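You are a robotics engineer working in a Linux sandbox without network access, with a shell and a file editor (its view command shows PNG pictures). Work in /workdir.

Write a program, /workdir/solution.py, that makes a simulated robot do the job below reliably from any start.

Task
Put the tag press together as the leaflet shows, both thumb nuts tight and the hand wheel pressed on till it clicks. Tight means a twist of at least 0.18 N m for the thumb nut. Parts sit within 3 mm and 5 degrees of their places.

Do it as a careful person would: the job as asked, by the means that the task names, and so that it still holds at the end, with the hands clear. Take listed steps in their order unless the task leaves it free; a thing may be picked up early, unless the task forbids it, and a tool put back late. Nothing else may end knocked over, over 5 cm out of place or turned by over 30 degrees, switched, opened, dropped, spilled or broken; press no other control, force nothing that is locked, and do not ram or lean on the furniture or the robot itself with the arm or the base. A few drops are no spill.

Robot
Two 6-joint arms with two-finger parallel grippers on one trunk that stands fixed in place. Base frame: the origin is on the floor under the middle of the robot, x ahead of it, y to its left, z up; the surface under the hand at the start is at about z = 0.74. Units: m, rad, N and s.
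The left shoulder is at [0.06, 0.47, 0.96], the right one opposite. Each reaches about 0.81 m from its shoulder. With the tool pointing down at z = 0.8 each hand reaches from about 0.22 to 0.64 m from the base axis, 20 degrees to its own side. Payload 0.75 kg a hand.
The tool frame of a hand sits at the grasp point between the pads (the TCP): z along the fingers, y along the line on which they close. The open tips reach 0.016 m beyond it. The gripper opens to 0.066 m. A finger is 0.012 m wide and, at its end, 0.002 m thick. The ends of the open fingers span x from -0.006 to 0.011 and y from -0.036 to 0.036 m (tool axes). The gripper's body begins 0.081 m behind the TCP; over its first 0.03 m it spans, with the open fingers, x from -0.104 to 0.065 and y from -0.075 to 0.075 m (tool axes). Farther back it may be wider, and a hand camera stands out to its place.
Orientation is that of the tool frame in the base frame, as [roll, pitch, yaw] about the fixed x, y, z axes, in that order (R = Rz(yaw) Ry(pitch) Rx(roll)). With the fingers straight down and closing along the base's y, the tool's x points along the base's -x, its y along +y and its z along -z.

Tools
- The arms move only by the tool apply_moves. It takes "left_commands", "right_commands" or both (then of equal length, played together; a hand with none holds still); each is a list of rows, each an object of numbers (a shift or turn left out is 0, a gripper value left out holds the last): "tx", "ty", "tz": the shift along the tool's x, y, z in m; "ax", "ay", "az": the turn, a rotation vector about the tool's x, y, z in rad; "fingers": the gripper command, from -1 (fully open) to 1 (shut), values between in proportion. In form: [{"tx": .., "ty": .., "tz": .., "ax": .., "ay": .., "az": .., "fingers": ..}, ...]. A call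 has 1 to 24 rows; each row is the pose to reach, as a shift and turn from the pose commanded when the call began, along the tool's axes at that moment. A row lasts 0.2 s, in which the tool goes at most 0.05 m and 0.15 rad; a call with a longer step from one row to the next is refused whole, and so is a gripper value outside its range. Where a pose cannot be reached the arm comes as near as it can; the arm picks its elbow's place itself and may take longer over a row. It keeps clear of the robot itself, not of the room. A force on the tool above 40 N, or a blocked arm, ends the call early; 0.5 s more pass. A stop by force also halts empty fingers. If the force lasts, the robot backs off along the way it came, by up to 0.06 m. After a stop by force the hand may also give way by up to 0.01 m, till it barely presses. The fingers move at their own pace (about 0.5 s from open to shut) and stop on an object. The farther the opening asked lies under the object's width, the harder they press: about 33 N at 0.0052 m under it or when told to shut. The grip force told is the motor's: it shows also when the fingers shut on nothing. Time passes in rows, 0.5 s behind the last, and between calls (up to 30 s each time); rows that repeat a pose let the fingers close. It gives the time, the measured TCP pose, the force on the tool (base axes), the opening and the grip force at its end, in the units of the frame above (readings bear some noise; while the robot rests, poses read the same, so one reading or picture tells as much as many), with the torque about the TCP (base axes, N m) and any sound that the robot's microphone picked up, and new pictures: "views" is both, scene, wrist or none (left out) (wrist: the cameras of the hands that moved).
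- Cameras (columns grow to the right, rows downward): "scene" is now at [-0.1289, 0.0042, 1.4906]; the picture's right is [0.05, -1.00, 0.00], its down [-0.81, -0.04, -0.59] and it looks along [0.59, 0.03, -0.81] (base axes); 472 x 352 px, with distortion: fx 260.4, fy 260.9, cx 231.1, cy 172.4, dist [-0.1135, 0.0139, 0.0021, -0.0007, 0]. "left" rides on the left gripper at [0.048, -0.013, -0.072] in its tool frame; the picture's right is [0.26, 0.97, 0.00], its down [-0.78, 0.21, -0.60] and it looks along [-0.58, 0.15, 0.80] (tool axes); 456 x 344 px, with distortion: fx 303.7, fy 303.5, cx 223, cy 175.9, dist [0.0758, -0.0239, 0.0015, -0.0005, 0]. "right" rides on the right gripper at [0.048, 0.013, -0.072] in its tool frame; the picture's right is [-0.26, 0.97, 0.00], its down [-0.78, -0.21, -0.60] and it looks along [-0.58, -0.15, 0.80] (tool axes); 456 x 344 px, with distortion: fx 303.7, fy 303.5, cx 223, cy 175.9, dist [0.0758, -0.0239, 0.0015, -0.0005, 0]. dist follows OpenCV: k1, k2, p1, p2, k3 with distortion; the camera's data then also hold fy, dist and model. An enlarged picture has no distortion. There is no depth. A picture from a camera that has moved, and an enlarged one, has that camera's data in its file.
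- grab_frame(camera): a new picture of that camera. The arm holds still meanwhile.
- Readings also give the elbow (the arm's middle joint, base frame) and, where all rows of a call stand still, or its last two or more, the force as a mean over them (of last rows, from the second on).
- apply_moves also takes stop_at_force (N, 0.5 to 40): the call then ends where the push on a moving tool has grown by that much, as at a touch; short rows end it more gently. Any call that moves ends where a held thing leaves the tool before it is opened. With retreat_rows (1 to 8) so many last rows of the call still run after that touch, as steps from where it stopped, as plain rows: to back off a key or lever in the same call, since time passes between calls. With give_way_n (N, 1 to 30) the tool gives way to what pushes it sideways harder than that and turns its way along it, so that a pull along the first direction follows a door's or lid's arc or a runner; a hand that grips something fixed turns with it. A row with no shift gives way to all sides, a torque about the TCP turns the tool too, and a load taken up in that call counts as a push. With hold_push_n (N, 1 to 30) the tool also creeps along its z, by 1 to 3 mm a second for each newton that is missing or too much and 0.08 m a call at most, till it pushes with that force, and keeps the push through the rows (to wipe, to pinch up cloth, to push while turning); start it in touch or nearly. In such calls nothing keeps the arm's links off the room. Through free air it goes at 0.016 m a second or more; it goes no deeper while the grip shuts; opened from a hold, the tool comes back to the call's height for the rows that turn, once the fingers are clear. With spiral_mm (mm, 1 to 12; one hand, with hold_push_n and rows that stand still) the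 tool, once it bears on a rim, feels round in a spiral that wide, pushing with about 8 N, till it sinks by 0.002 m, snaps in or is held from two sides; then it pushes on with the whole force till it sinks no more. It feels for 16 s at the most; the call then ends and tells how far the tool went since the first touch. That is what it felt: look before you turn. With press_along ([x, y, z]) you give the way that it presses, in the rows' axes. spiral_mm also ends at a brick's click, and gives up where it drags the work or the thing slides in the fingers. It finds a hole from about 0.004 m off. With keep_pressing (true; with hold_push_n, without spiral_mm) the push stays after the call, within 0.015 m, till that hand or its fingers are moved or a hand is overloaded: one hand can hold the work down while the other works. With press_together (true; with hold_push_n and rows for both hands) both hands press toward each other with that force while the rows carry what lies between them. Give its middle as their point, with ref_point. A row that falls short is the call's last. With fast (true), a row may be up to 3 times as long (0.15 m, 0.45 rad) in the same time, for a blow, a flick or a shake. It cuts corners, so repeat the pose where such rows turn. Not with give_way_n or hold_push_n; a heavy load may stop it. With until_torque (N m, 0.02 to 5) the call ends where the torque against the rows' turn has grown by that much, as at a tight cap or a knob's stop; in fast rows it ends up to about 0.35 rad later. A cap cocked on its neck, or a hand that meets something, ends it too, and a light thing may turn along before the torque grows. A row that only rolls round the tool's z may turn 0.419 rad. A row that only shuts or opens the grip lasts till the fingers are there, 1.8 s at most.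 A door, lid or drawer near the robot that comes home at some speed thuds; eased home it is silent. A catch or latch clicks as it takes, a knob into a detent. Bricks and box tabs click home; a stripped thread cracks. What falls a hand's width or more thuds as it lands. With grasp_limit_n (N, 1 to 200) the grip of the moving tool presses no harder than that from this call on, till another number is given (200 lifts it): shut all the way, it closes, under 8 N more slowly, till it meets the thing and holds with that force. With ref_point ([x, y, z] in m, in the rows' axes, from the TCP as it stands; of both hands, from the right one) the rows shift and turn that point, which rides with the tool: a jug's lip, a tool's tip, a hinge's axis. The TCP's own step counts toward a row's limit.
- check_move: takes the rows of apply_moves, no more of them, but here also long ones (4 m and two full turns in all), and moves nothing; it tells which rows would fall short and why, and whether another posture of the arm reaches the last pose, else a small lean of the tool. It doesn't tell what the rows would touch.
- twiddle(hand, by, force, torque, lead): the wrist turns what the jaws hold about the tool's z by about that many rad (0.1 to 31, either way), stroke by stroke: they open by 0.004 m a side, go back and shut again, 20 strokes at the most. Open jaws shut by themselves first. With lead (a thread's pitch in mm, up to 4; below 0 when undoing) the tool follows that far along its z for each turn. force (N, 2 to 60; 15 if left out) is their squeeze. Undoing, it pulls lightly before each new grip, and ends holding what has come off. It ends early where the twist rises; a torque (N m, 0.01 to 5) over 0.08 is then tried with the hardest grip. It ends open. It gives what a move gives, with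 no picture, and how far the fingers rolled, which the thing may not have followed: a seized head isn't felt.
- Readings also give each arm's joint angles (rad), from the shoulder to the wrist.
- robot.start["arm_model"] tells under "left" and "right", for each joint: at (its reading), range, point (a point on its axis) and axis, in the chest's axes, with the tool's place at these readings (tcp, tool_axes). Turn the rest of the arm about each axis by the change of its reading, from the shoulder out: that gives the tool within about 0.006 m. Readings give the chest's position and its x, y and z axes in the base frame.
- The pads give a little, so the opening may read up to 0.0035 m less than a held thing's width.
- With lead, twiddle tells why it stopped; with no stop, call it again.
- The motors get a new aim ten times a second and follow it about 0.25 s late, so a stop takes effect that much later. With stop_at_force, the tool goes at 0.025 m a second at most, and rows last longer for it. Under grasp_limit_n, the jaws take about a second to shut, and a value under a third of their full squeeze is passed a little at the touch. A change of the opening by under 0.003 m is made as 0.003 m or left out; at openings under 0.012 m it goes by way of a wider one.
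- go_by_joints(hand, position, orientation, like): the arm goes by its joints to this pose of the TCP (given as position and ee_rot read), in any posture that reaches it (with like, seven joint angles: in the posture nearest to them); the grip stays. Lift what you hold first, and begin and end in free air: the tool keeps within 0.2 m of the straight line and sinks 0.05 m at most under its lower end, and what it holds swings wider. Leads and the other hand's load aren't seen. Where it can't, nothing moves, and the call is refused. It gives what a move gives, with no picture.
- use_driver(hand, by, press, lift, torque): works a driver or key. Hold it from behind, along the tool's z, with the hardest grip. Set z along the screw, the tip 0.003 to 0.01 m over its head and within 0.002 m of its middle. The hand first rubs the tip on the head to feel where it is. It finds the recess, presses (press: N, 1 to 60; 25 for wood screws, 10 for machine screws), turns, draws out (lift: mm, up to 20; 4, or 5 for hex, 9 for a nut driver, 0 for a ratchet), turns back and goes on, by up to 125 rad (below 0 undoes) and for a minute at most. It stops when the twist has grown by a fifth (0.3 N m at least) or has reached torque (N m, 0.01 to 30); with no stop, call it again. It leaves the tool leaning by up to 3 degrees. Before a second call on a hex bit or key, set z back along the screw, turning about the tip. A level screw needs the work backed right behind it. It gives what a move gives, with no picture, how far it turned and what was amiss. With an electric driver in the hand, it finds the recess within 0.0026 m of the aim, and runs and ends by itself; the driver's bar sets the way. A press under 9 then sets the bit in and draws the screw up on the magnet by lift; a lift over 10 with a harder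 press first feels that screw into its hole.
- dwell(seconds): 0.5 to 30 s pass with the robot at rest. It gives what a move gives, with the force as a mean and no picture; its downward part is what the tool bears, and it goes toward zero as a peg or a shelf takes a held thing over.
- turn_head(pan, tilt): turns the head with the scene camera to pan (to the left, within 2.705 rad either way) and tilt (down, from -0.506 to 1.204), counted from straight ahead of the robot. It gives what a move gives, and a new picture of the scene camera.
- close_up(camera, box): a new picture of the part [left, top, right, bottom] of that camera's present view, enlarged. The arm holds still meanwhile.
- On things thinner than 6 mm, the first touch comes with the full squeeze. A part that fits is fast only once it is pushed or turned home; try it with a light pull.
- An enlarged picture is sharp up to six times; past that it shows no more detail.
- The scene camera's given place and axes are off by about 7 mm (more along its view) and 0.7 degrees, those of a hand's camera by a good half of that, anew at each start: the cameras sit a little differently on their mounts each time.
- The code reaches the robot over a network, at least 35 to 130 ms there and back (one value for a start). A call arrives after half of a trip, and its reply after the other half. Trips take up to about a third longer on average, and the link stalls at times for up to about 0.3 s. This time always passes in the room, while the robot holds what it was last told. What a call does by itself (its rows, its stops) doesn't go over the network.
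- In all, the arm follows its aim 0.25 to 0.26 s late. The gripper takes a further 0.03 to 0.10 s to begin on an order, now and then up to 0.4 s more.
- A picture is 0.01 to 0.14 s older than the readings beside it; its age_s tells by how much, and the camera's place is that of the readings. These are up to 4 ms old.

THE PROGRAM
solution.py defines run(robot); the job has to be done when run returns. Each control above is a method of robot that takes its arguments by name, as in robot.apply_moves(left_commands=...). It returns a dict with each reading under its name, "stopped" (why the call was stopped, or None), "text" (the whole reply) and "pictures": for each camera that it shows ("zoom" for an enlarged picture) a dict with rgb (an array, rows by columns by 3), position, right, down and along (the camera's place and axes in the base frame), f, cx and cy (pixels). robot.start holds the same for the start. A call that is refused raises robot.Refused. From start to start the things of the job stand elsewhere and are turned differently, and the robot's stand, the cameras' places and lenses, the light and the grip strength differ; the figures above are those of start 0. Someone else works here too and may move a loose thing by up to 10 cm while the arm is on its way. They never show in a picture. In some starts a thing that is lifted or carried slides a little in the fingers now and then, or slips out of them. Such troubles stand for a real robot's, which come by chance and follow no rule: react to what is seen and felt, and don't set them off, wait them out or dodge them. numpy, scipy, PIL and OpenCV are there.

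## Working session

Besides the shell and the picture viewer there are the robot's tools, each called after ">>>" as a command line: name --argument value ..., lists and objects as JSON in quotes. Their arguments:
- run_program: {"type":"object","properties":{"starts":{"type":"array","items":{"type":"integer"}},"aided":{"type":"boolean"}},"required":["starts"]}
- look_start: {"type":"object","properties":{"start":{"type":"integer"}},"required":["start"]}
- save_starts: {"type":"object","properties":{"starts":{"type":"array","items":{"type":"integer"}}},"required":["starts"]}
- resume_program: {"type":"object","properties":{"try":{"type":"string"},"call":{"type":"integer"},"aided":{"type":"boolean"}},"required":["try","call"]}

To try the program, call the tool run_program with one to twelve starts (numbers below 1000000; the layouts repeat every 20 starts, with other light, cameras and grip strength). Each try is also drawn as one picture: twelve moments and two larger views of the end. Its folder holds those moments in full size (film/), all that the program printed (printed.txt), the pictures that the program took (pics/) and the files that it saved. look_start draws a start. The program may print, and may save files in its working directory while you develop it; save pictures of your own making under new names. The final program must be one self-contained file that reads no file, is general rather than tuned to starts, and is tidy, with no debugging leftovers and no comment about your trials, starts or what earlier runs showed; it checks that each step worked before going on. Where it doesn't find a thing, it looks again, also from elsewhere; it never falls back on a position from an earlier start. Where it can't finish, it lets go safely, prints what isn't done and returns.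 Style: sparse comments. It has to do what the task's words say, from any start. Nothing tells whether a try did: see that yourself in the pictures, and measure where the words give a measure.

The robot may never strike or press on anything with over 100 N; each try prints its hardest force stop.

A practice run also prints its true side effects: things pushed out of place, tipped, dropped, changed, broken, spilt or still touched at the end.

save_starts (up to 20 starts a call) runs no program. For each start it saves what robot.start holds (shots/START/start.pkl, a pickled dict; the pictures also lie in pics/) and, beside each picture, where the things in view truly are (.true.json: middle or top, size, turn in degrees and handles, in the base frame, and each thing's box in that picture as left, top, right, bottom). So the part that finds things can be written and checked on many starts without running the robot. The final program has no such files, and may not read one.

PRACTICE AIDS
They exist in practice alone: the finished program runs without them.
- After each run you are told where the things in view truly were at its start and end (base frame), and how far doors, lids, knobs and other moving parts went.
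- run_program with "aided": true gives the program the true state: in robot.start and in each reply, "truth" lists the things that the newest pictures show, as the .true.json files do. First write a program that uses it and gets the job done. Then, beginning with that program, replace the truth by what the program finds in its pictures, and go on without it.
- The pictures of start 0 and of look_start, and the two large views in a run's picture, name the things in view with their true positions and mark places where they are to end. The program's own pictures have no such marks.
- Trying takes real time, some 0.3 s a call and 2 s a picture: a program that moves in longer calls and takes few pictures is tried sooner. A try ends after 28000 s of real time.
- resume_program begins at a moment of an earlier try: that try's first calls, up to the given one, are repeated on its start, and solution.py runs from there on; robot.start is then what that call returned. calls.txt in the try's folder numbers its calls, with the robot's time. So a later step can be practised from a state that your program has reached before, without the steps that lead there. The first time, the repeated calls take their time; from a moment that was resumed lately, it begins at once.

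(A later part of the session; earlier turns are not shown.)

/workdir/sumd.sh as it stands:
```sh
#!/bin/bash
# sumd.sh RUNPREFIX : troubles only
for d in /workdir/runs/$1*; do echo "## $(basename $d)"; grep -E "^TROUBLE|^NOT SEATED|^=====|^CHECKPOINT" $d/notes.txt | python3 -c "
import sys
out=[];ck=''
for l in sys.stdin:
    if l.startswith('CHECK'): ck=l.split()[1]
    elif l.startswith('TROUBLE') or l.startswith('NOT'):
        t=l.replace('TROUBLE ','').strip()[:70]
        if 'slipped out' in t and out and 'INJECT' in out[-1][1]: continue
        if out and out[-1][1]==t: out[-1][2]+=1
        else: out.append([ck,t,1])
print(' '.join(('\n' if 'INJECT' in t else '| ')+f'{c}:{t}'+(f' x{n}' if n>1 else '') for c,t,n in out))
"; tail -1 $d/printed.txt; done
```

>>> run_program --starts '[100,101,102,103,104,105,106,107,108,109,110,111]'

```text
start 100: the program ran to its end; ended at 1779 s after 917 calls; force stops 0; side effects: none; picture: runs/062_start100/film.png
truly, at the start (base frame, m): forked bearing middle [0.394, 0.287, 0.772], turned 124.0 degrees; brass pressure block middle [0.433, -0.159, 0.755], turned 166.0 degrees; forked bearing middle [0.381, 0.34, 0.772], turned 156.0 degrees; brass pressure block middle [0.523, -0.019, 0.755], turned 99.0 degrees; black roller middle [0.465, 0.265, 0.76], turned 0.0 degrees; steel roller middle [0.525, 0.254, 0.76], turned 1.0 degrees; press bed plate middle [0.59, 0.272, 0.76], turned 0.0 degrees; press bridge middle [0.588, -0.07, 0.76], turned -90.0 degrees; thumb nut middle [0.449, -0.091, 0.754], turned -21.0 degrees; thumb nut middle [0.347, 0.158, 0.754], turned -158.0 degrees; hand wheel middle [0.533, -0.21, 0.757], turned 148.0 degrees; tag press frame middle [0.5, 0.09, 0.807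], turned -90.0 degrees; tag press board middle [0.49, 0.09, 0.748], turned -90.0 degrees
truly, at the end (base frame, m): forked bearing middle [0.505, 0.05, 0.796], turned 91.0 degrees; brass pressure block middle [0.503, 0.136, 0.835], turned 91.0 degrees; forked bearing middle [0.503, 0.136, 0.796], turned 91.0 degrees; brass pressure block middle [0.505, 0.05, 0.835], turned 92.0 degrees; black roller middle [0.505, 0.092, 0.785], turned -179.0 degrees; steel roller middle [0.505, 0.083, 0.821], turned 2.0 degrees; press bed plate middle [0.504, 0.093, 0.803], turned 91.0 degrees; press bridge middle [0.504, 0.094, 0.85], turned -89.0 degrees; thumb nut middle [0.525, 0.051, 0.862], turned -21.0 degrees; thumb nut middle [0.483, 0.136, 0.862], turned -42.0 degrees; hand wheel middle [0.507, 0.016, 0.821], turned -178.0 degrees
Trying again: the brass block slipped out of the fingers
A thumb nut is tight, at 0.38 N m.
Trying again: the thumb nut is not where it was seen
A thumb nut is tight, at 0.35 N m.
The press is assembled.

start 101: the program ran to its end; ended at 1273 s after 631 calls; force stops 0; side effects: none; picture: runs/062_start101/film.png
truly, at the start (base frame, m): forked bearing middle [0.366, 0.05, 0.772], turned 28.0 degrees; brass pressure block middle [0.474, -0.292, 0.755], turned 138.0 degrees; forked bearing middle [0.344, 0.156, 0.772], turned 52.0 degrees; brass pressure block middle [0.384, -0.317, 0.755], turned -168.0 degrees; black roller middle [0.415, 0.115, 0.76], turned 0.0 degrees; steel roller middle [0.475, 0.105, 0.76], turned 1.0 degrees; press bed plate middle [0.54, 0.122, 0.76], turned 0.0 degrees; press bridge middle [0.538, -0.22, 0.76], turned -90.0 degrees; thumb nut middle [0.317, -0.298, 0.754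], turned 127.0 degrees; thumb nut middle [0.325, -0.232, 0.754], turned 172.0 degrees; hand wheel middle [0.317, -0.108, 0.76], turned -110.0 degrees; tag press frame middle [0.45, -0.06, 0.807], turned -90.0 degrees; tag press board middle [0.44, -0.06, 0.748], turned -90.0 degrees
truly, at the end (base frame, m): forked bearing middle [0.448, -0.019, 0.796], turned -90.0 degrees; brass pressure block middle [0.448, -0.019, 0.835], turned 90.0 degrees; black roller middle [0.448, -0.063, 0.785], turned 0.0 degrees; steel roller middle [0.448, -0.072, 0.821], turned 0.0 degrees; press bed plate middle [0.449, -0.062, 0.803], turned 90.0 degrees; press bridge middle [0.447, -0.062, 0.85], turned -90.0 degrees; thumb nut middle [0.428, -0.019, 0.862], turned -93.0 degrees; thumb nut middle [0.467, -0.106, 0.862], turned 164.0 degrees; hand wheel middle [0.447, -0.14, 0.821], turned 180.0 degrees; tea towel middle [0.643, 0.377, 0.762], its own corners [[0.779, 0.391, 0.741], [0.659, 0.439, 0.741], [0.516, 0.293, 0.741], [0.623, 0.431, 0.77]], 20% lying open
A thumb nut is tight, at 0.35 N m.
A thumb nut is tight, at 0.36 N m.
The press is assembled.

start 102: the program ran to its end; ended at 1285 s after 695 calls; force stops 0; side effects: none; picture: runs/062_start102/film.png
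truly, at the start (base frame, m): forked bearing middle [0.356, 0.051, 0.772], turned 178.0 degrees; brass pressure block middle [0.305, -0.271, 0.755], turned 177.0 degrees; forked bearing middle [0.347, 0.176, 0.772], turned -148.0 degrees; brass pressure block middle [0.33, -0.224, 0.755], turned -73.0 degrees; black roller middle [0.415, 0.115, 0.76], turned 0.0 degrees; steel roller middle [0.475, 0.104, 0.76], turned 1.0 degrees; press bed plate middle [0.54, 0.122, 0.76], turned 0.0 degrees; press bridge middle [0.538, -0.22, 0.76], turned -90.0 degrees; thumb nut middle [0.316, -0.033, 0.754], turned 29.0 degrees; thumb nut middle [0.435, -0.237, 0.754], turned -8.0 degrees; hand wheel middle [0.347, -0.337, 0.76], turned 80.0 degrees; tag press frame middle [0.45, -0.06, 0.807], turned -90.0 degrees; tag press board middle [0.44, -0.06, 0.748], turned -90.0 degrees; tag press leaflet middle [0.73, -0.065, 0.873], turned -84.0 degrees
truly, at the end (base frame, m): forked bearing middle [0.45, -0.104, 0.796], turned 90.0 degrees; brass pressure block middle [0.45, -0.018, 0.835], turned -91.0 degrees; forked bearing middle [0.45, -0.018, 0.796], turned 90.0 degrees; brass pressure block middle [0.45, -0.104, 0.835], turned -90.0 degrees; black roller middle [0.45, -0.061, 0.785], turned -180.0 degrees; steel roller middle [0.449, -0.071, 0.821], turned 0.0 degrees; press bed plate middle [0.451, -0.06, 0.803], turned 90.0 degrees; press bridge middle [0.45, -0.06, 0.85], turned -90.0 degrees; thumb nut middle [0.43, -0.018, 0.862], turned -121.0 degrees; thumb nut middle [0.47, -0.104, 0.862], turned -16.0 degrees; hand wheel middle [0.45, -0.138, 0.821], turned -180.0 degrees
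A thumb nut is tight, at 0.38 N m.
A thumb nut is tight, at 0.36 N m.
The press is assembled.

start 103: the program ran to its end; ended at 1597 s after 858 calls; force stops 0; side effects: none; picture: runs/062_start103/film.png
truly, at the start (base frame, m): forked bearing middle [0.395, 0.065, 0.772], turned -90.0 degrees; brass pressure block middle [0.539, -0.345, 0.754], turned 151.0 degrees; forked bearing middle [0.41, 0.157, 0.772], turned 152.0 degrees; brass pressure block middle [0.361, -0.329, 0.755], turned -117.0 degrees; black roller middle [0.465, 0.115, 0.76], turned 0.0 degrees; steel roller middle [0.525, 0.104, 0.76], turned 1.0 degrees; press bed plate middle [0.59, 0.122, 0.76], turned 0.0 degrees; press bridge middle [0.588, -0.22, 0.76], turned -90.0 degrees; thumb nut middle [0.401, -0.23, 0.754], turned 6.0 degrees; thumb nut middle [0.498, -0.231, 0.754], turned -153.0 degrees; hand wheel middle [0.445, -0.362, 0.757], turned 117.0 degrees; tag press frame middle [0.5, -0.06, 0.807], turned -90.0 degrees; tag press board middle [0.49, -0.06, 0.748], turned -90.0 degrees
truly, at the end (base frame, m): forked bearing middle [0.502, -0.101, 0.796], turned -89.0 degrees; brass pressure block middle [0.5, -0.015, 0.835], turned -89.0 degrees; forked bearing middle [0.5, -0.015, 0.796], turned 91.0 degrees; brass pressure block middle [0.502, -0.101, 0.835], turned 91.0 degrees; black roller middle [0.502, -0.058, 0.785], turned 1.0 degrees; steel roller middle [0.501, -0.068, 0.821], turned 1.0 degrees; press bed plate middle [0.501, -0.058, 0.803], turned 91.0 degrees; press bridge middle [0.5, -0.057, 0.85], turned -89.0 degrees; thumb nut middle [0.522, -0.1, 0.862], turned -93.0 degrees; thumb nut middle [0.48, -0.015, 0.862],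 turned -124.0 degrees; hand wheel middle [0.503, -0.136, 0.821], turned -179.0 degrees
A thumb nut is tight, at 0.43 N m.
A thumb nut is tight, at 0.44 N m.
The press is assembled.

start 104: the program ran to its end; ended at 1692 s after 855 calls; force stops 0; side effects: none; picture: runs/062_start104/film.png
truly, at the start (base frame, m): forked bearing middle [0.349, 0.288, 0.772], turned 71.0 degrees; brass pressure block middle [0.522, -0.224, 0.755], turned -96.0 degrees; forked bearing middle [0.349, 0.131, 0.772], turned 94.0 degrees; brass pressure block middle [0.399, -0.225, 0.755], turned 161.0 degrees; black roller middle [0.415, 0.215, 0.76], turned 0.0 degrees; steel roller middle [0.475, 0.204, 0.76], turned 1.0 degrees; press bed plate middle [0.54, 0.222, 0.76], turned 0.0 degrees; press bridge middle [0.538, -0.12, 0.76], turned -90.0 degrees; thumb nut middle [0.464, -0.16, 0.754], turned -47.0 degrees; thumb nut middle [0.385, -0.132, 0.754], turned -127.0 degrees; hand wheel middle [0.315, 0.033, 0.76], turned 44.0 degrees; tag press frame middle [0.45, 0.04, 0.807], turned -90.0 degrees; tag press board middle [0.44, 0.04, 0.748], turned -90.0 degrees; tag press leaflet middle [0.727, 0.013, 0.873], turned -93.0 degrees
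truly, at the end (base frame, m): forked bearing middle [0.454, 0.079, 0.796], turned 91.0 degrees; brass pressure block middle [0.454, 0.079, 0.835], turned 91.0 degrees; black roller middle [0.455, 0.037, 0.785], turned 1.0 degrees; steel roller middle [0.455, 0.027, 0.821], turned 1.0 degrees; press bed plate middle [0.455, 0.036, 0.803], turned 91.0 degrees; press bridge middle [0.453, 0.037, 0.85], turned -89.0 degrees; thumb nut middle [0.475, -0.007, 0.862], turned -113.0 degrees; thumb nut middle [0.434, 0.079, 0.862], turned 89.0 degrees; hand wheel middle [0.456, -0.041, 0.821], turned 1.0 degrees; tea towel middle [0.643, 0.477, 0.762], its own corners [[0.779, 0.491, 0.741], [0.659, 0.539, 0.741], [0.516, 0.393, 0.741], [0.623, 0.53, 0.77]], 20% lying open
Trying again: the steel roller has moved
A thumb nut is tight, at 0.36 N m.
A thumb nut is tight, at 0.36 N m.
The press is assembled.

start 105: the program ran to its end; ended at 1235 s after 649 calls; force stops 0; side effects: none; picture: runs/062_start105/film.png
truly, at the start (base frame, m): forked bearing middle [0.295, 0.165, 0.772], turned -90.0 degrees; brass pressure block middle [0.283, -0.211, 0.755], turned -2.0 degrees; forked bearing middle [0.295, 0.225, 0.772], turned -90.0 degrees; brass pressure block middle [0.328, -0.097, 0.755], turned 156.0 degrees; black roller middle [0.365, 0.215, 0.76], turned 0.0 degrees; steel roller middle [0.425, 0.204, 0.76], turned 1.0 degrees; press bed plate middle [0.49, 0.222, 0.76], turned 0.0 degrees; press bridge middle [0.488, -0.12, 0.76], turned -90.0 degrees; thumb nut middle [0.266, 0.039, 0.754], turned 17.0 degrees; thumb nut middle [0.375, -0.11, 0.754], turned 21.0 degrees; hand wheel middle [0.388, -0.201, 0.76], turned 91.0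 degrees; tag press frame middle [0.4, 0.04, 0.807], turned -90.0 degrees; tag press board middle [0.39, 0.04, 0.748], turned -90.0 degrees; tag press leaflet middle [0.671, 0.042, 0.873], turned -93.0 degrees; tea towel middle [0.593, 0.477, 0.762], its own corners [[0.729, 0.491, 0.741], [0.609, 0.539, 0.741], [0.466, 0.393, 0.741], [0.573, 0.53, 0.77]], 20% lying open
truly, at the end (base frame, m): forked bearing middle [0.401, -0.004, 0.796], turned 90.0 degrees; brass pressure block middle [0.401, -0.004, 0.835], turned 90.0 degrees; forked bearing middle [0.401, 0.083, 0.796], turned -90.0 degrees; brass pressure block middle [0.401, 0.083, 0.835], turned -90.0 degrees; black roller middle [0.401, 0.04, 0.785], turned 0.0 degrees; steel roller middle [0.401, 0.03, 0.821], turned 169.0 degrees; press bed plate middle [0.401, 0.039, 0.803], turned 90.0 degrees; press bridge middle [0.4, 0.04, 0.85], turned -90.0 degrees; thumb nut middle [0.381, 0.082, 0.862], turned -36.0 degrees; thumb nut middle [0.421, -0.004, 0.862], turned -179.0 degrees; hand wheel middle [0.4, -0.038, 0.821], turned 0.0 degrees; tea towel middle [0.593, 0.477, 0.762], its own corners [[0.729, 0.491, 0.741], [0.609, 0.539, 0.741], [0.466, 0.393, 0.741], [0.573, 0.53, 0.77]], 20% lying open
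A thumb nut is tight, at 0.33 N m.
A thumb nut is tight, at 0.35 N m.
The press is assembled.

start 106: the program ran to its end; ended at 2052 s after 1051 calls; force stops 0; side effects: none; picture: runs/062_start106/film.png
truly, at the start (base frame, m): forked bearing middle [0.395, 0.115, 0.772], turned -90.0 degrees; brass pressure block middle [0.363, -0.023, 0.755], turned 87.0 degrees; forked bearing middle [0.382, 0.057, 0.772], turned 178.0 degrees; brass pressure block middle [0.368, -0.24, 0.755], turned -160.0 degrees; black roller middle [0.465, 0.165, 0.76], turned 0.0 degrees; steel roller middle [0.525, 0.154, 0.76], turned 1.0 degrees; press bed plate middle [0.59, 0.172, 0.76], turned 0.0 degrees; press bridge middle [0.588, -0.17, 0.76], turned -90.0 degrees; thumb nut middle [0.533, -0.281, 0.754], turned 18.0 degrees; thumb nut middle [0.459, -0.264, 0.754], turned 28.0 degrees; hand wheel middle [0.506, -0.194, 0.76], turned -16.0 degrees; tag press frame middle [0.5, -0.01, 0.807], turned -90.0 degrees; tag press board middle [0.49, -0.01, 0.748], turned -90.0 degrees
truly, at the end (base frame, m): forked bearing middle [0.501, 0.026, 0.796], turned -92.0 degrees; brass pressure block middle [0.501, 0.026, 0.835], turned 88.0 degrees; forked bearing middle [0.499, -0.06, 0.796], turned 89.0 degrees; black roller middle [0.5, -0.016, 0.785], turned 178.0 degrees; steel roller middle [0.5, -0.027, 0.821], turned -1.0 degrees; press bed plate middle [0.5, -0.017, 0.803], turned 88.0 degrees; press bridge middle [0.499, -0.018, 0.85], turned -92.0 degrees; thumb nut middle [0.481, 0.026, 0.862], turned -47.0 degrees; thumb nut middle [0.519, -0.061, 0.862], turned 99.0 degrees; hand wheel middle [0.498, -0.094, 0.821], turned -2.0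 degrees
A thumb nut is tight, at 0.36 N m.
Trying again: the thumb nut does not go in
A thumb nut is tight, at 0.39 N m.
The press is assembled.

start 107: the program ran to its end; ended at 1673 s after 863 calls; force stops 0; side effects: none; picture: runs/062_start107/film.png
truly, at the start (base frame, m): forked bearing middle [0.383, 0.186, 0.772], turned -117.0 degrees; brass pressure block middle [0.527, -0.255, 0.752], turned 48.0 degrees; forked bearing middle [0.395, 0.225, 0.772], turned -90.0 degrees; brass pressure block middle [0.346, -0.019, 0.755], turned -89.0 degrees; black roller middle [0.465, 0.215, 0.76], turned -1.0 degrees; steel roller middle [0.525, 0.204, 0.76], turned 1.0 degrees; press bed plate middle [0.59, 0.222, 0.76], turned 0.0 degrees; press bridge middle [0.588, -0.12, 0.76], turned -90.0 degrees; thumb nut middle [0.37, 0.04, 0.754], turned 66.0 degrees; thumb nut middle [0.59, -0.21, 0.754], turned -89.0 degrees; hand wheel middle [0.446, -0.199, 0.76], turned 58.0 degrees; tag press frame middle [0.5, 0.04, 0.807], turned -90.0 degrees; tag press board middle [0.49, 0.04, 0.748], turned -90.0 degrees
truly, at the end (base frame, m): forked bearing middle [0.499, -0.002, 0.796], turned 90.0 degrees; brass pressure block middle [0.498, -0.002, 0.835], turned 89.0 degrees; forked bearing middle [0.499, 0.084, 0.796], turned 90.0 degrees; brass pressure block middle [0.499, 0.084, 0.835], turned -90.0 degrees; black roller middle [0.499, 0.041, 0.785], turned 0.0 degrees; steel roller middle [0.499, 0.031, 0.821], turned 0.0 degrees; press bed plate middle [0.499, 0.041, 0.803], turned 90.0 degrees; press bridge middle [0.498, 0.04, 0.85], turned -90.0 degrees; thumb nut middle [0.479, 0.084, 0.862], turned -137.0 degrees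; thumb nut middle [0.518, -0.002, 0.862], turned -66.0 degrees; hand wheel middle [0.498, -0.037, 0.821], turned 180.0 degrees
A thumb nut is tight, at 0.46 N m.
A thumb nut is tight, at 0.49 N m.
The press is assembled.

start 108: the program ran to its end; ended at 2058 s after 1036 calls; force stops 0; side effects: none; picture: runs/062_start108/film.png
truly, at the start (base frame, m): forked bearing middle [0.333, 0.159, 0.772], turned -175.0 degrees; brass pressure block middle [0.321, 0.038, 0.755], turned 50.0 degrees; forked bearing middle [0.337, 0.208, 0.772], turned 59.0 degrees; brass pressure block middle [0.367, -0.13, 0.755], turned -55.0 degrees; black roller middle [0.415, 0.265, 0.76], turned 0.0 degrees; steel roller middle [0.475, 0.254, 0.76], turned 1.0 degrees; press bed plate middle [0.54, 0.272, 0.76], turned 0.0 degrees; press bridge middle [0.538, -0.07, 0.76], turned -90.0 degrees; thumb nut middle [0.376, -0.052, 0.754], turned 143.0 degrees; thumb nut middle [0.443, -0.027, 0.754], turned 69.0 degrees; hand wheel middle [0.483, -0.211, 0.757], turned 142.0 degrees; tag press frame middle [0.45, 0.09, 0.807], turned -90.0 degrees; tag press board middle [0.44, 0.09, 0.748], turned -90.0 degrees; tea towel middle [0.643, 0.527, 0.762], its own corners [[0.779, 0.541, 0.741], [0.659, 0.589, 0.741], [0.516, 0.443, 0.741], [0.623, 0.58, 0.77]], 20% lying open; tag press leaflet middle [0.728, 0.074, 0.873], turned -83.0 degrees
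truly, at the end (base frame, m): forked bearing middle [0.453, 0.042, 0.796], turned -90.0 degrees; brass pressure block middle [0.453, 0.128, 0.835], turned 90.0 degrees; forked bearing middle [0.453, 0.128, 0.796], turned -90.0 degrees; brass pressure block middle [0.453, 0.042, 0.835], turned -90.0 degrees; black roller middle [0.453, 0.085, 0.785], turned 0.0 degrees; steel roller middle [0.453, 0.075, 0.821], turned 113.0 degrees; press bed plate middle [0.454, 0.085, 0.803], turned -90.0 degrees; press bridge middle [0.453, 0.086, 0.85], turned -90.0 degrees; thumb nut middle [0.433, 0.128, 0.862], turned 119.0 degrees; thumb nut middle [0.472, 0.042, 0.862], turned -27.0 degrees; hand wheel middle [0.452, 0.008, 0.821], turned 180.0 degrees; tag press frame middle [0.453, 0.085, 0.807], turned -90.0 degrees
Trying again: the bed plate slipped out of the fingers
Trying again: the brass block is not where it was seen
Trying again: the brass block does not go in
A thumb nut is tight, at 0.37 N m.
A thumb nut is tight, at 0.34 N m.
The press is assembled.

start 109: the program ran to its end; ended at 1367 s after 729 calls; force stops 0; side effects: none; picture: runs/062_start109/film.png
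truly, at the start (base frame, m): forked bearing middle [0.345, 0.165, 0.772], turned -90.0 degrees; brass pressure block middle [0.467, -0.238, 0.755], turned 84.0 degrees; forked bearing middle [0.359, 0.238, 0.772], turned -143.0 degrees; brass pressure block middle [0.305, -0.187, 0.755], turned 0.0 degrees; black roller middle [0.415, 0.215, 0.76], turned 0.0 degrees; steel roller middle [0.475, 0.204, 0.76], turned 1.0 degrees; press bed plate middle [0.54, 0.222, 0.76], turned 0.0 degrees; press bridge middle [0.538, -0.12, 0.76], turned -90.0 degrees; thumb nut middle [0.319, -0.092, 0.754], turned 10.0 degrees; thumb nut middle [0.326, -0.024, 0.754], turned -77.0 degrees; hand wheel middle [0.431, -0.118, 0.76], turned 158.0 degrees; tag press frame middle [0.45, 0.04, 0.807], turned -90.0 degrees; tag press board middle [0.44, 0.04, 0.748], turned -90.0 degrees; tea towel middle [0.643, 0.477, 0.762], its own corners [[0.779, 0.491, 0.741], [0.659, 0.539, 0.741], [0.516, 0.393, 0.741], [0.623, 0.53, 0.77]], 20% lying open; tag press leaflet middle [0.723, 0.068, 0.873], turned -86.0 degrees
truly, at the end (base frame, m): forked bearing middle [0.453, -0.006, 0.796], turned -89.0 degrees; brass pressure block middle [0.452, 0.081, 0.835], turned -89.0 degrees; forked bearing middle [0.452, 0.081, 0.796], turned -89.0 degrees; brass pressure block middle [0.452, -0.006, 0.835], turned 90.0 degrees; black roller middle [0.452, 0.038, 0.785], turned 1.0 degrees; steel roller middle [0.453, 0.028, 0.821], turned 1.0 degrees; press bed plate middle [0.453, 0.037, 0.803], turned 91.0 degrees; press bridge middle [0.452, 0.038, 0.85], turned -89.0 degrees; thumb nut middle [0.473, -0.005, 0.862], turned -129.0 degrees; thumb nut middle [0.432, 0.08, 0.862], turned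 -105.0 degrees; hand wheel middle [0.453, -0.04, 0.821], turned 1.0 degrees
A thumb nut is tight, at 0.33 N m.
A thumb nut is tight, at 0.36 N m.
The press is assembled.

start 110: the program ran to its end; ended at 1319 s after 705 calls; force stops 0; side effects: none; picture: runs/062_start110/film.png
truly, at the start (base frame, m): forked bearing middle [0.332, 0.185, 0.772], turned 167.0 degrees; brass pressure block middle [0.306, -0.198, 0.755], turned 1.0 degrees; forked bearing middle [0.345, 0.225, 0.772], turned -90.0 degrees; brass pressure block middle [0.313, 0.086, 0.755], turned 167.0 degrees; black roller middle [0.415, 0.215, 0.76], turned 0.0 degrees; steel roller middle [0.475, 0.205, 0.76], turned 1.0 degrees; press bed plate middle [0.54, 0.222, 0.76], turned 0.0 degrees; press bridge middle [0.538, -0.12, 0.76], turned -90.0 degrees; thumb nut middle [0.371, -0.088, 0.754], turned 144.0 degrees; thumb nut middle [0.467, -0.167, 0.754], turned 163.0 degrees; hand wheel middle [0.391, -0.206, 0.76], turned -57.0 degrees; tag press frame middle [0.45, 0.04, 0.807], turned -90.0 degrees; tag press board middle [0.44, 0.04, 0.748], turned -90.0 degrees; tea towel middle [0.643, 0.477, 0.762], its own corners [[0.779, 0.491, 0.741], [0.659, 0.539, 0.741], [0.516, 0.393, 0.741], [0.623, 0.531, 0.77]], 20% lying open
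truly, at the end (base frame, m): forked bearing middle [0.452, 0.08, 0.796], turned 89.0 degrees; brass pressure block middle [0.45, -0.007, 0.835], turned 89.0 degrees; forked bearing middle [0.45, -0.007, 0.796], turned 89.0 degrees; brass pressure block middle [0.452, 0.08, 0.835], turned 88.0 degrees; black roller middle [0.451, 0.036, 0.785], turned 179.0 degrees; steel roller middle [0.451, 0.027, 0.821], turned -1.0 degrees; press bed plate middle [0.453, 0.036, 0.803], turned -91.0 degrees; press bridge middle [0.451, 0.038, 0.85], turned -91.0 degrees; thumb nut middle [0.432, 0.08, 0.862], turned 121.0 degrees; thumb nut middle [0.47, -0.007, 0.862], turned -143.0 degrees; hand wheel middle [0.45, -0.041, 0.821], turned 179.0 degrees; tea towel middle [0.643, 0.477, 0.762], its own corners [[0.779, 0.491, 0.741], [0.659, 0.539, 0.741], [0.516, 0.393, 0.741], [0.623, 0.531, 0.77]], 20% lying open
A thumb nut is tight, at 0.36 N m.
A thumb nut is tight, at 0.41 N m.
The press is assembled.

start 111: the program ran to its end; ended at 1356 s after 709 calls; force stops 0; side effects: none; picture: runs/062_start111/film.png
truly, at the start (base frame, m): forked bearing middle [0.357, 0.156, 0.772], turned 149.0 degrees; brass pressure block middle [0.315, -0.036, 0.755], turned -46.0 degrees; forked bearing middle [0.339, 0.268, 0.772], turned -119.0 degrees; brass pressure block middle [0.307, 0.18, 0.755], turned -9.0 degrees; black roller middle [0.415, 0.215, 0.76], turned -1.0 degrees; steel roller middle [0.475, 0.204, 0.76], turned 1.0 degrees; press bed plate middle [0.54, 0.222, 0.76], turned 0.0 degrees; press bridge middle [0.538, -0.12, 0.76], turned -90.0 degrees; thumb nut middle [0.341, -0.096, 0.754], turned -146.0 degrees; thumb nut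 middle [0.423, -0.094, 0.754], turned 25.0 degrees; hand wheel middle [0.337, -0.238, 0.76], turned 120.0 degrees; tag press frame middle [0.45, 0.04, 0.807], turned -90.0 degrees; tag press board middle [0.44, 0.04, 0.748], turned -90.0 degrees; tag press leaflet middle [0.735, 0.047, 0.873], turned -83.0 degrees
truly, at the end (base frame, m): forked bearing middle [0.453, 0.079, 0.796], turned 89.0 degrees; brass pressure block middle [0.453, 0.079, 0.835], turned -91.0 degrees; forked bearing middle [0.451, -0.008, 0.796], turned 89.0 degrees; brass pressure block middle [0.451, -0.007, 0.835], turned -91.0 degrees; black roller middle [0.453, 0.036, 0.785], turned -1.0 degrees; steel roller middle [0.452, 0.026, 0.821], turned -1.0 degrees; press bed plate middle [0.453, 0.035, 0.803], turned 89.0 degrees; press bridge middle [0.453, 0.036, 0.85], turned -91.0 degrees; thumb nut middle [0.471, -0.008, 0.862], turned 54.0 degrees; thumb nut middle [0.433, 0.079, 0.862], turned -45.0 degrees; hand wheel middle [0.45, -0.042, 0.821], turned 179.0 degrees; tea towel middle [0.643, 0.477, 0.762], its own corners [[0.779, 0.491, 0.741], [0.659, 0.539, 0.741], [0.516, 0.393, 0.741], [0.623, 0.53, 0.77]], 20% lying open
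A thumb nut is tight, at 0.37 N m.
A thumb nut is tight, at 0.36 N m.
The press is assembled.
```

```bash
cd /workdir; ./sumd.sh 062; grep -h "said" runs/062*/notes.txt | grep -v "torque grew\|held thing left\|heard: snap" | cut -c1-110 | sort | uniq -c | sort -rn | head
```

```text
## 062_start100
| 199:the brass block slipped out of the fingers | 506:the thumb nut is not where it was seen
The press is assembled.
## 062_start101

The press is assembled.
## 062_start102

The press is assembled.
## 062_start103

The press is assembled.
## 062_start104
| 166:the steel roller has moved
The press is assembled.
## 062_start105

The press is assembled.
## 062_start106
| 554:the thumb nut does not go in
The press is assembled.
## 062_start107

The press is assembled.
## 062_start108
| 131:the bed plate slipped out of the fingers | 283:the brass block is not where it was seen | 346:the brass block does not go in
The press is assembled.
## 062_start109

The press is assembled.
## 062_start110

The press is assembled.
## 062_start111

The press is assembled.
```

```bash
cd /workdir && cat build.sh && ./build.sh final && python3 lint.py; wc solution.py; awk 'length>120' solution.py | wc -l; grep -n "#" solution.py | head -60; ls runs | tail -20
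```

```text
#!/bin/bash
# build.sh            -> dev build from the start
# build.sh extra.py.. -> dev build + extra files (may redefine run / SAVED)
# build.sh final      -> stripped build
cd /workdir
if [ "$1" = final ]; then cat src/[a-y]_*.py | grep -v '#dev$' > solution.py; else cat src/[a-y]_*.py "$@" > solution.py; fi
python3 -m py_compile solution.py
unused ['_']
undefined []
local recognise {'free'}
2299 lines
  2298  14690 114128 solution.py
0
13:# ---------------------------------------------------------------- poses
89:# ---------------------------------------------------------------- solids
210:# ---------------------------------------------------------------- pictures
305:# ---------------------------------------------------------------- fitting shapes to pictures
427:# ---------------------------------------------------------------- the things, as drawn in the leaflet
505:# ---------------------------------------------------------------- the hand
559:# ---------------------------------------------------------------- kinds of parts
686:# ---------------------------------------------------------------- kinematics
747:# ---------------------------------------------------------------- the arms
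759:    # joint offsets, base, camera mount, sag of shoulder, elbow and wrist
762:    # how far the joints hang below their command, and how far friction holds them back either way
793:    # calibration
887:    # moving
1010:# ---------------------------------------------------------------- finding things with the scene camera
1205:# ---------------------------------------------------------------- finding a part that fell on or beside the press
1300:# ---------------------------------------------------------------- moving among the things, and the hands' cameras
1558:# ---------------------------------------------------------------- choosing hands and grips
1770:# ---------------------------------------------------------------- taking parts up and putting them down
1928:            # a brass block has to lean its foot outward to pass the end of the steel roller
1995:# ---------------------------------------------------------------- the steps of the job
2169:            # a weak grip slips before the nut is firm
2212:                # the arm counts as blocked if it trails too far; a push that slants outward spares its first joint
058_start93
058_start97
059_start86
060_start86
061_start69
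061_start86
061_start87
061_start97
062_start100
062_start101
062_start102
062_start103
062_start104
062_start105
062_start106
062_start107
062_start108
062_start109
062_start110
062_start111
```

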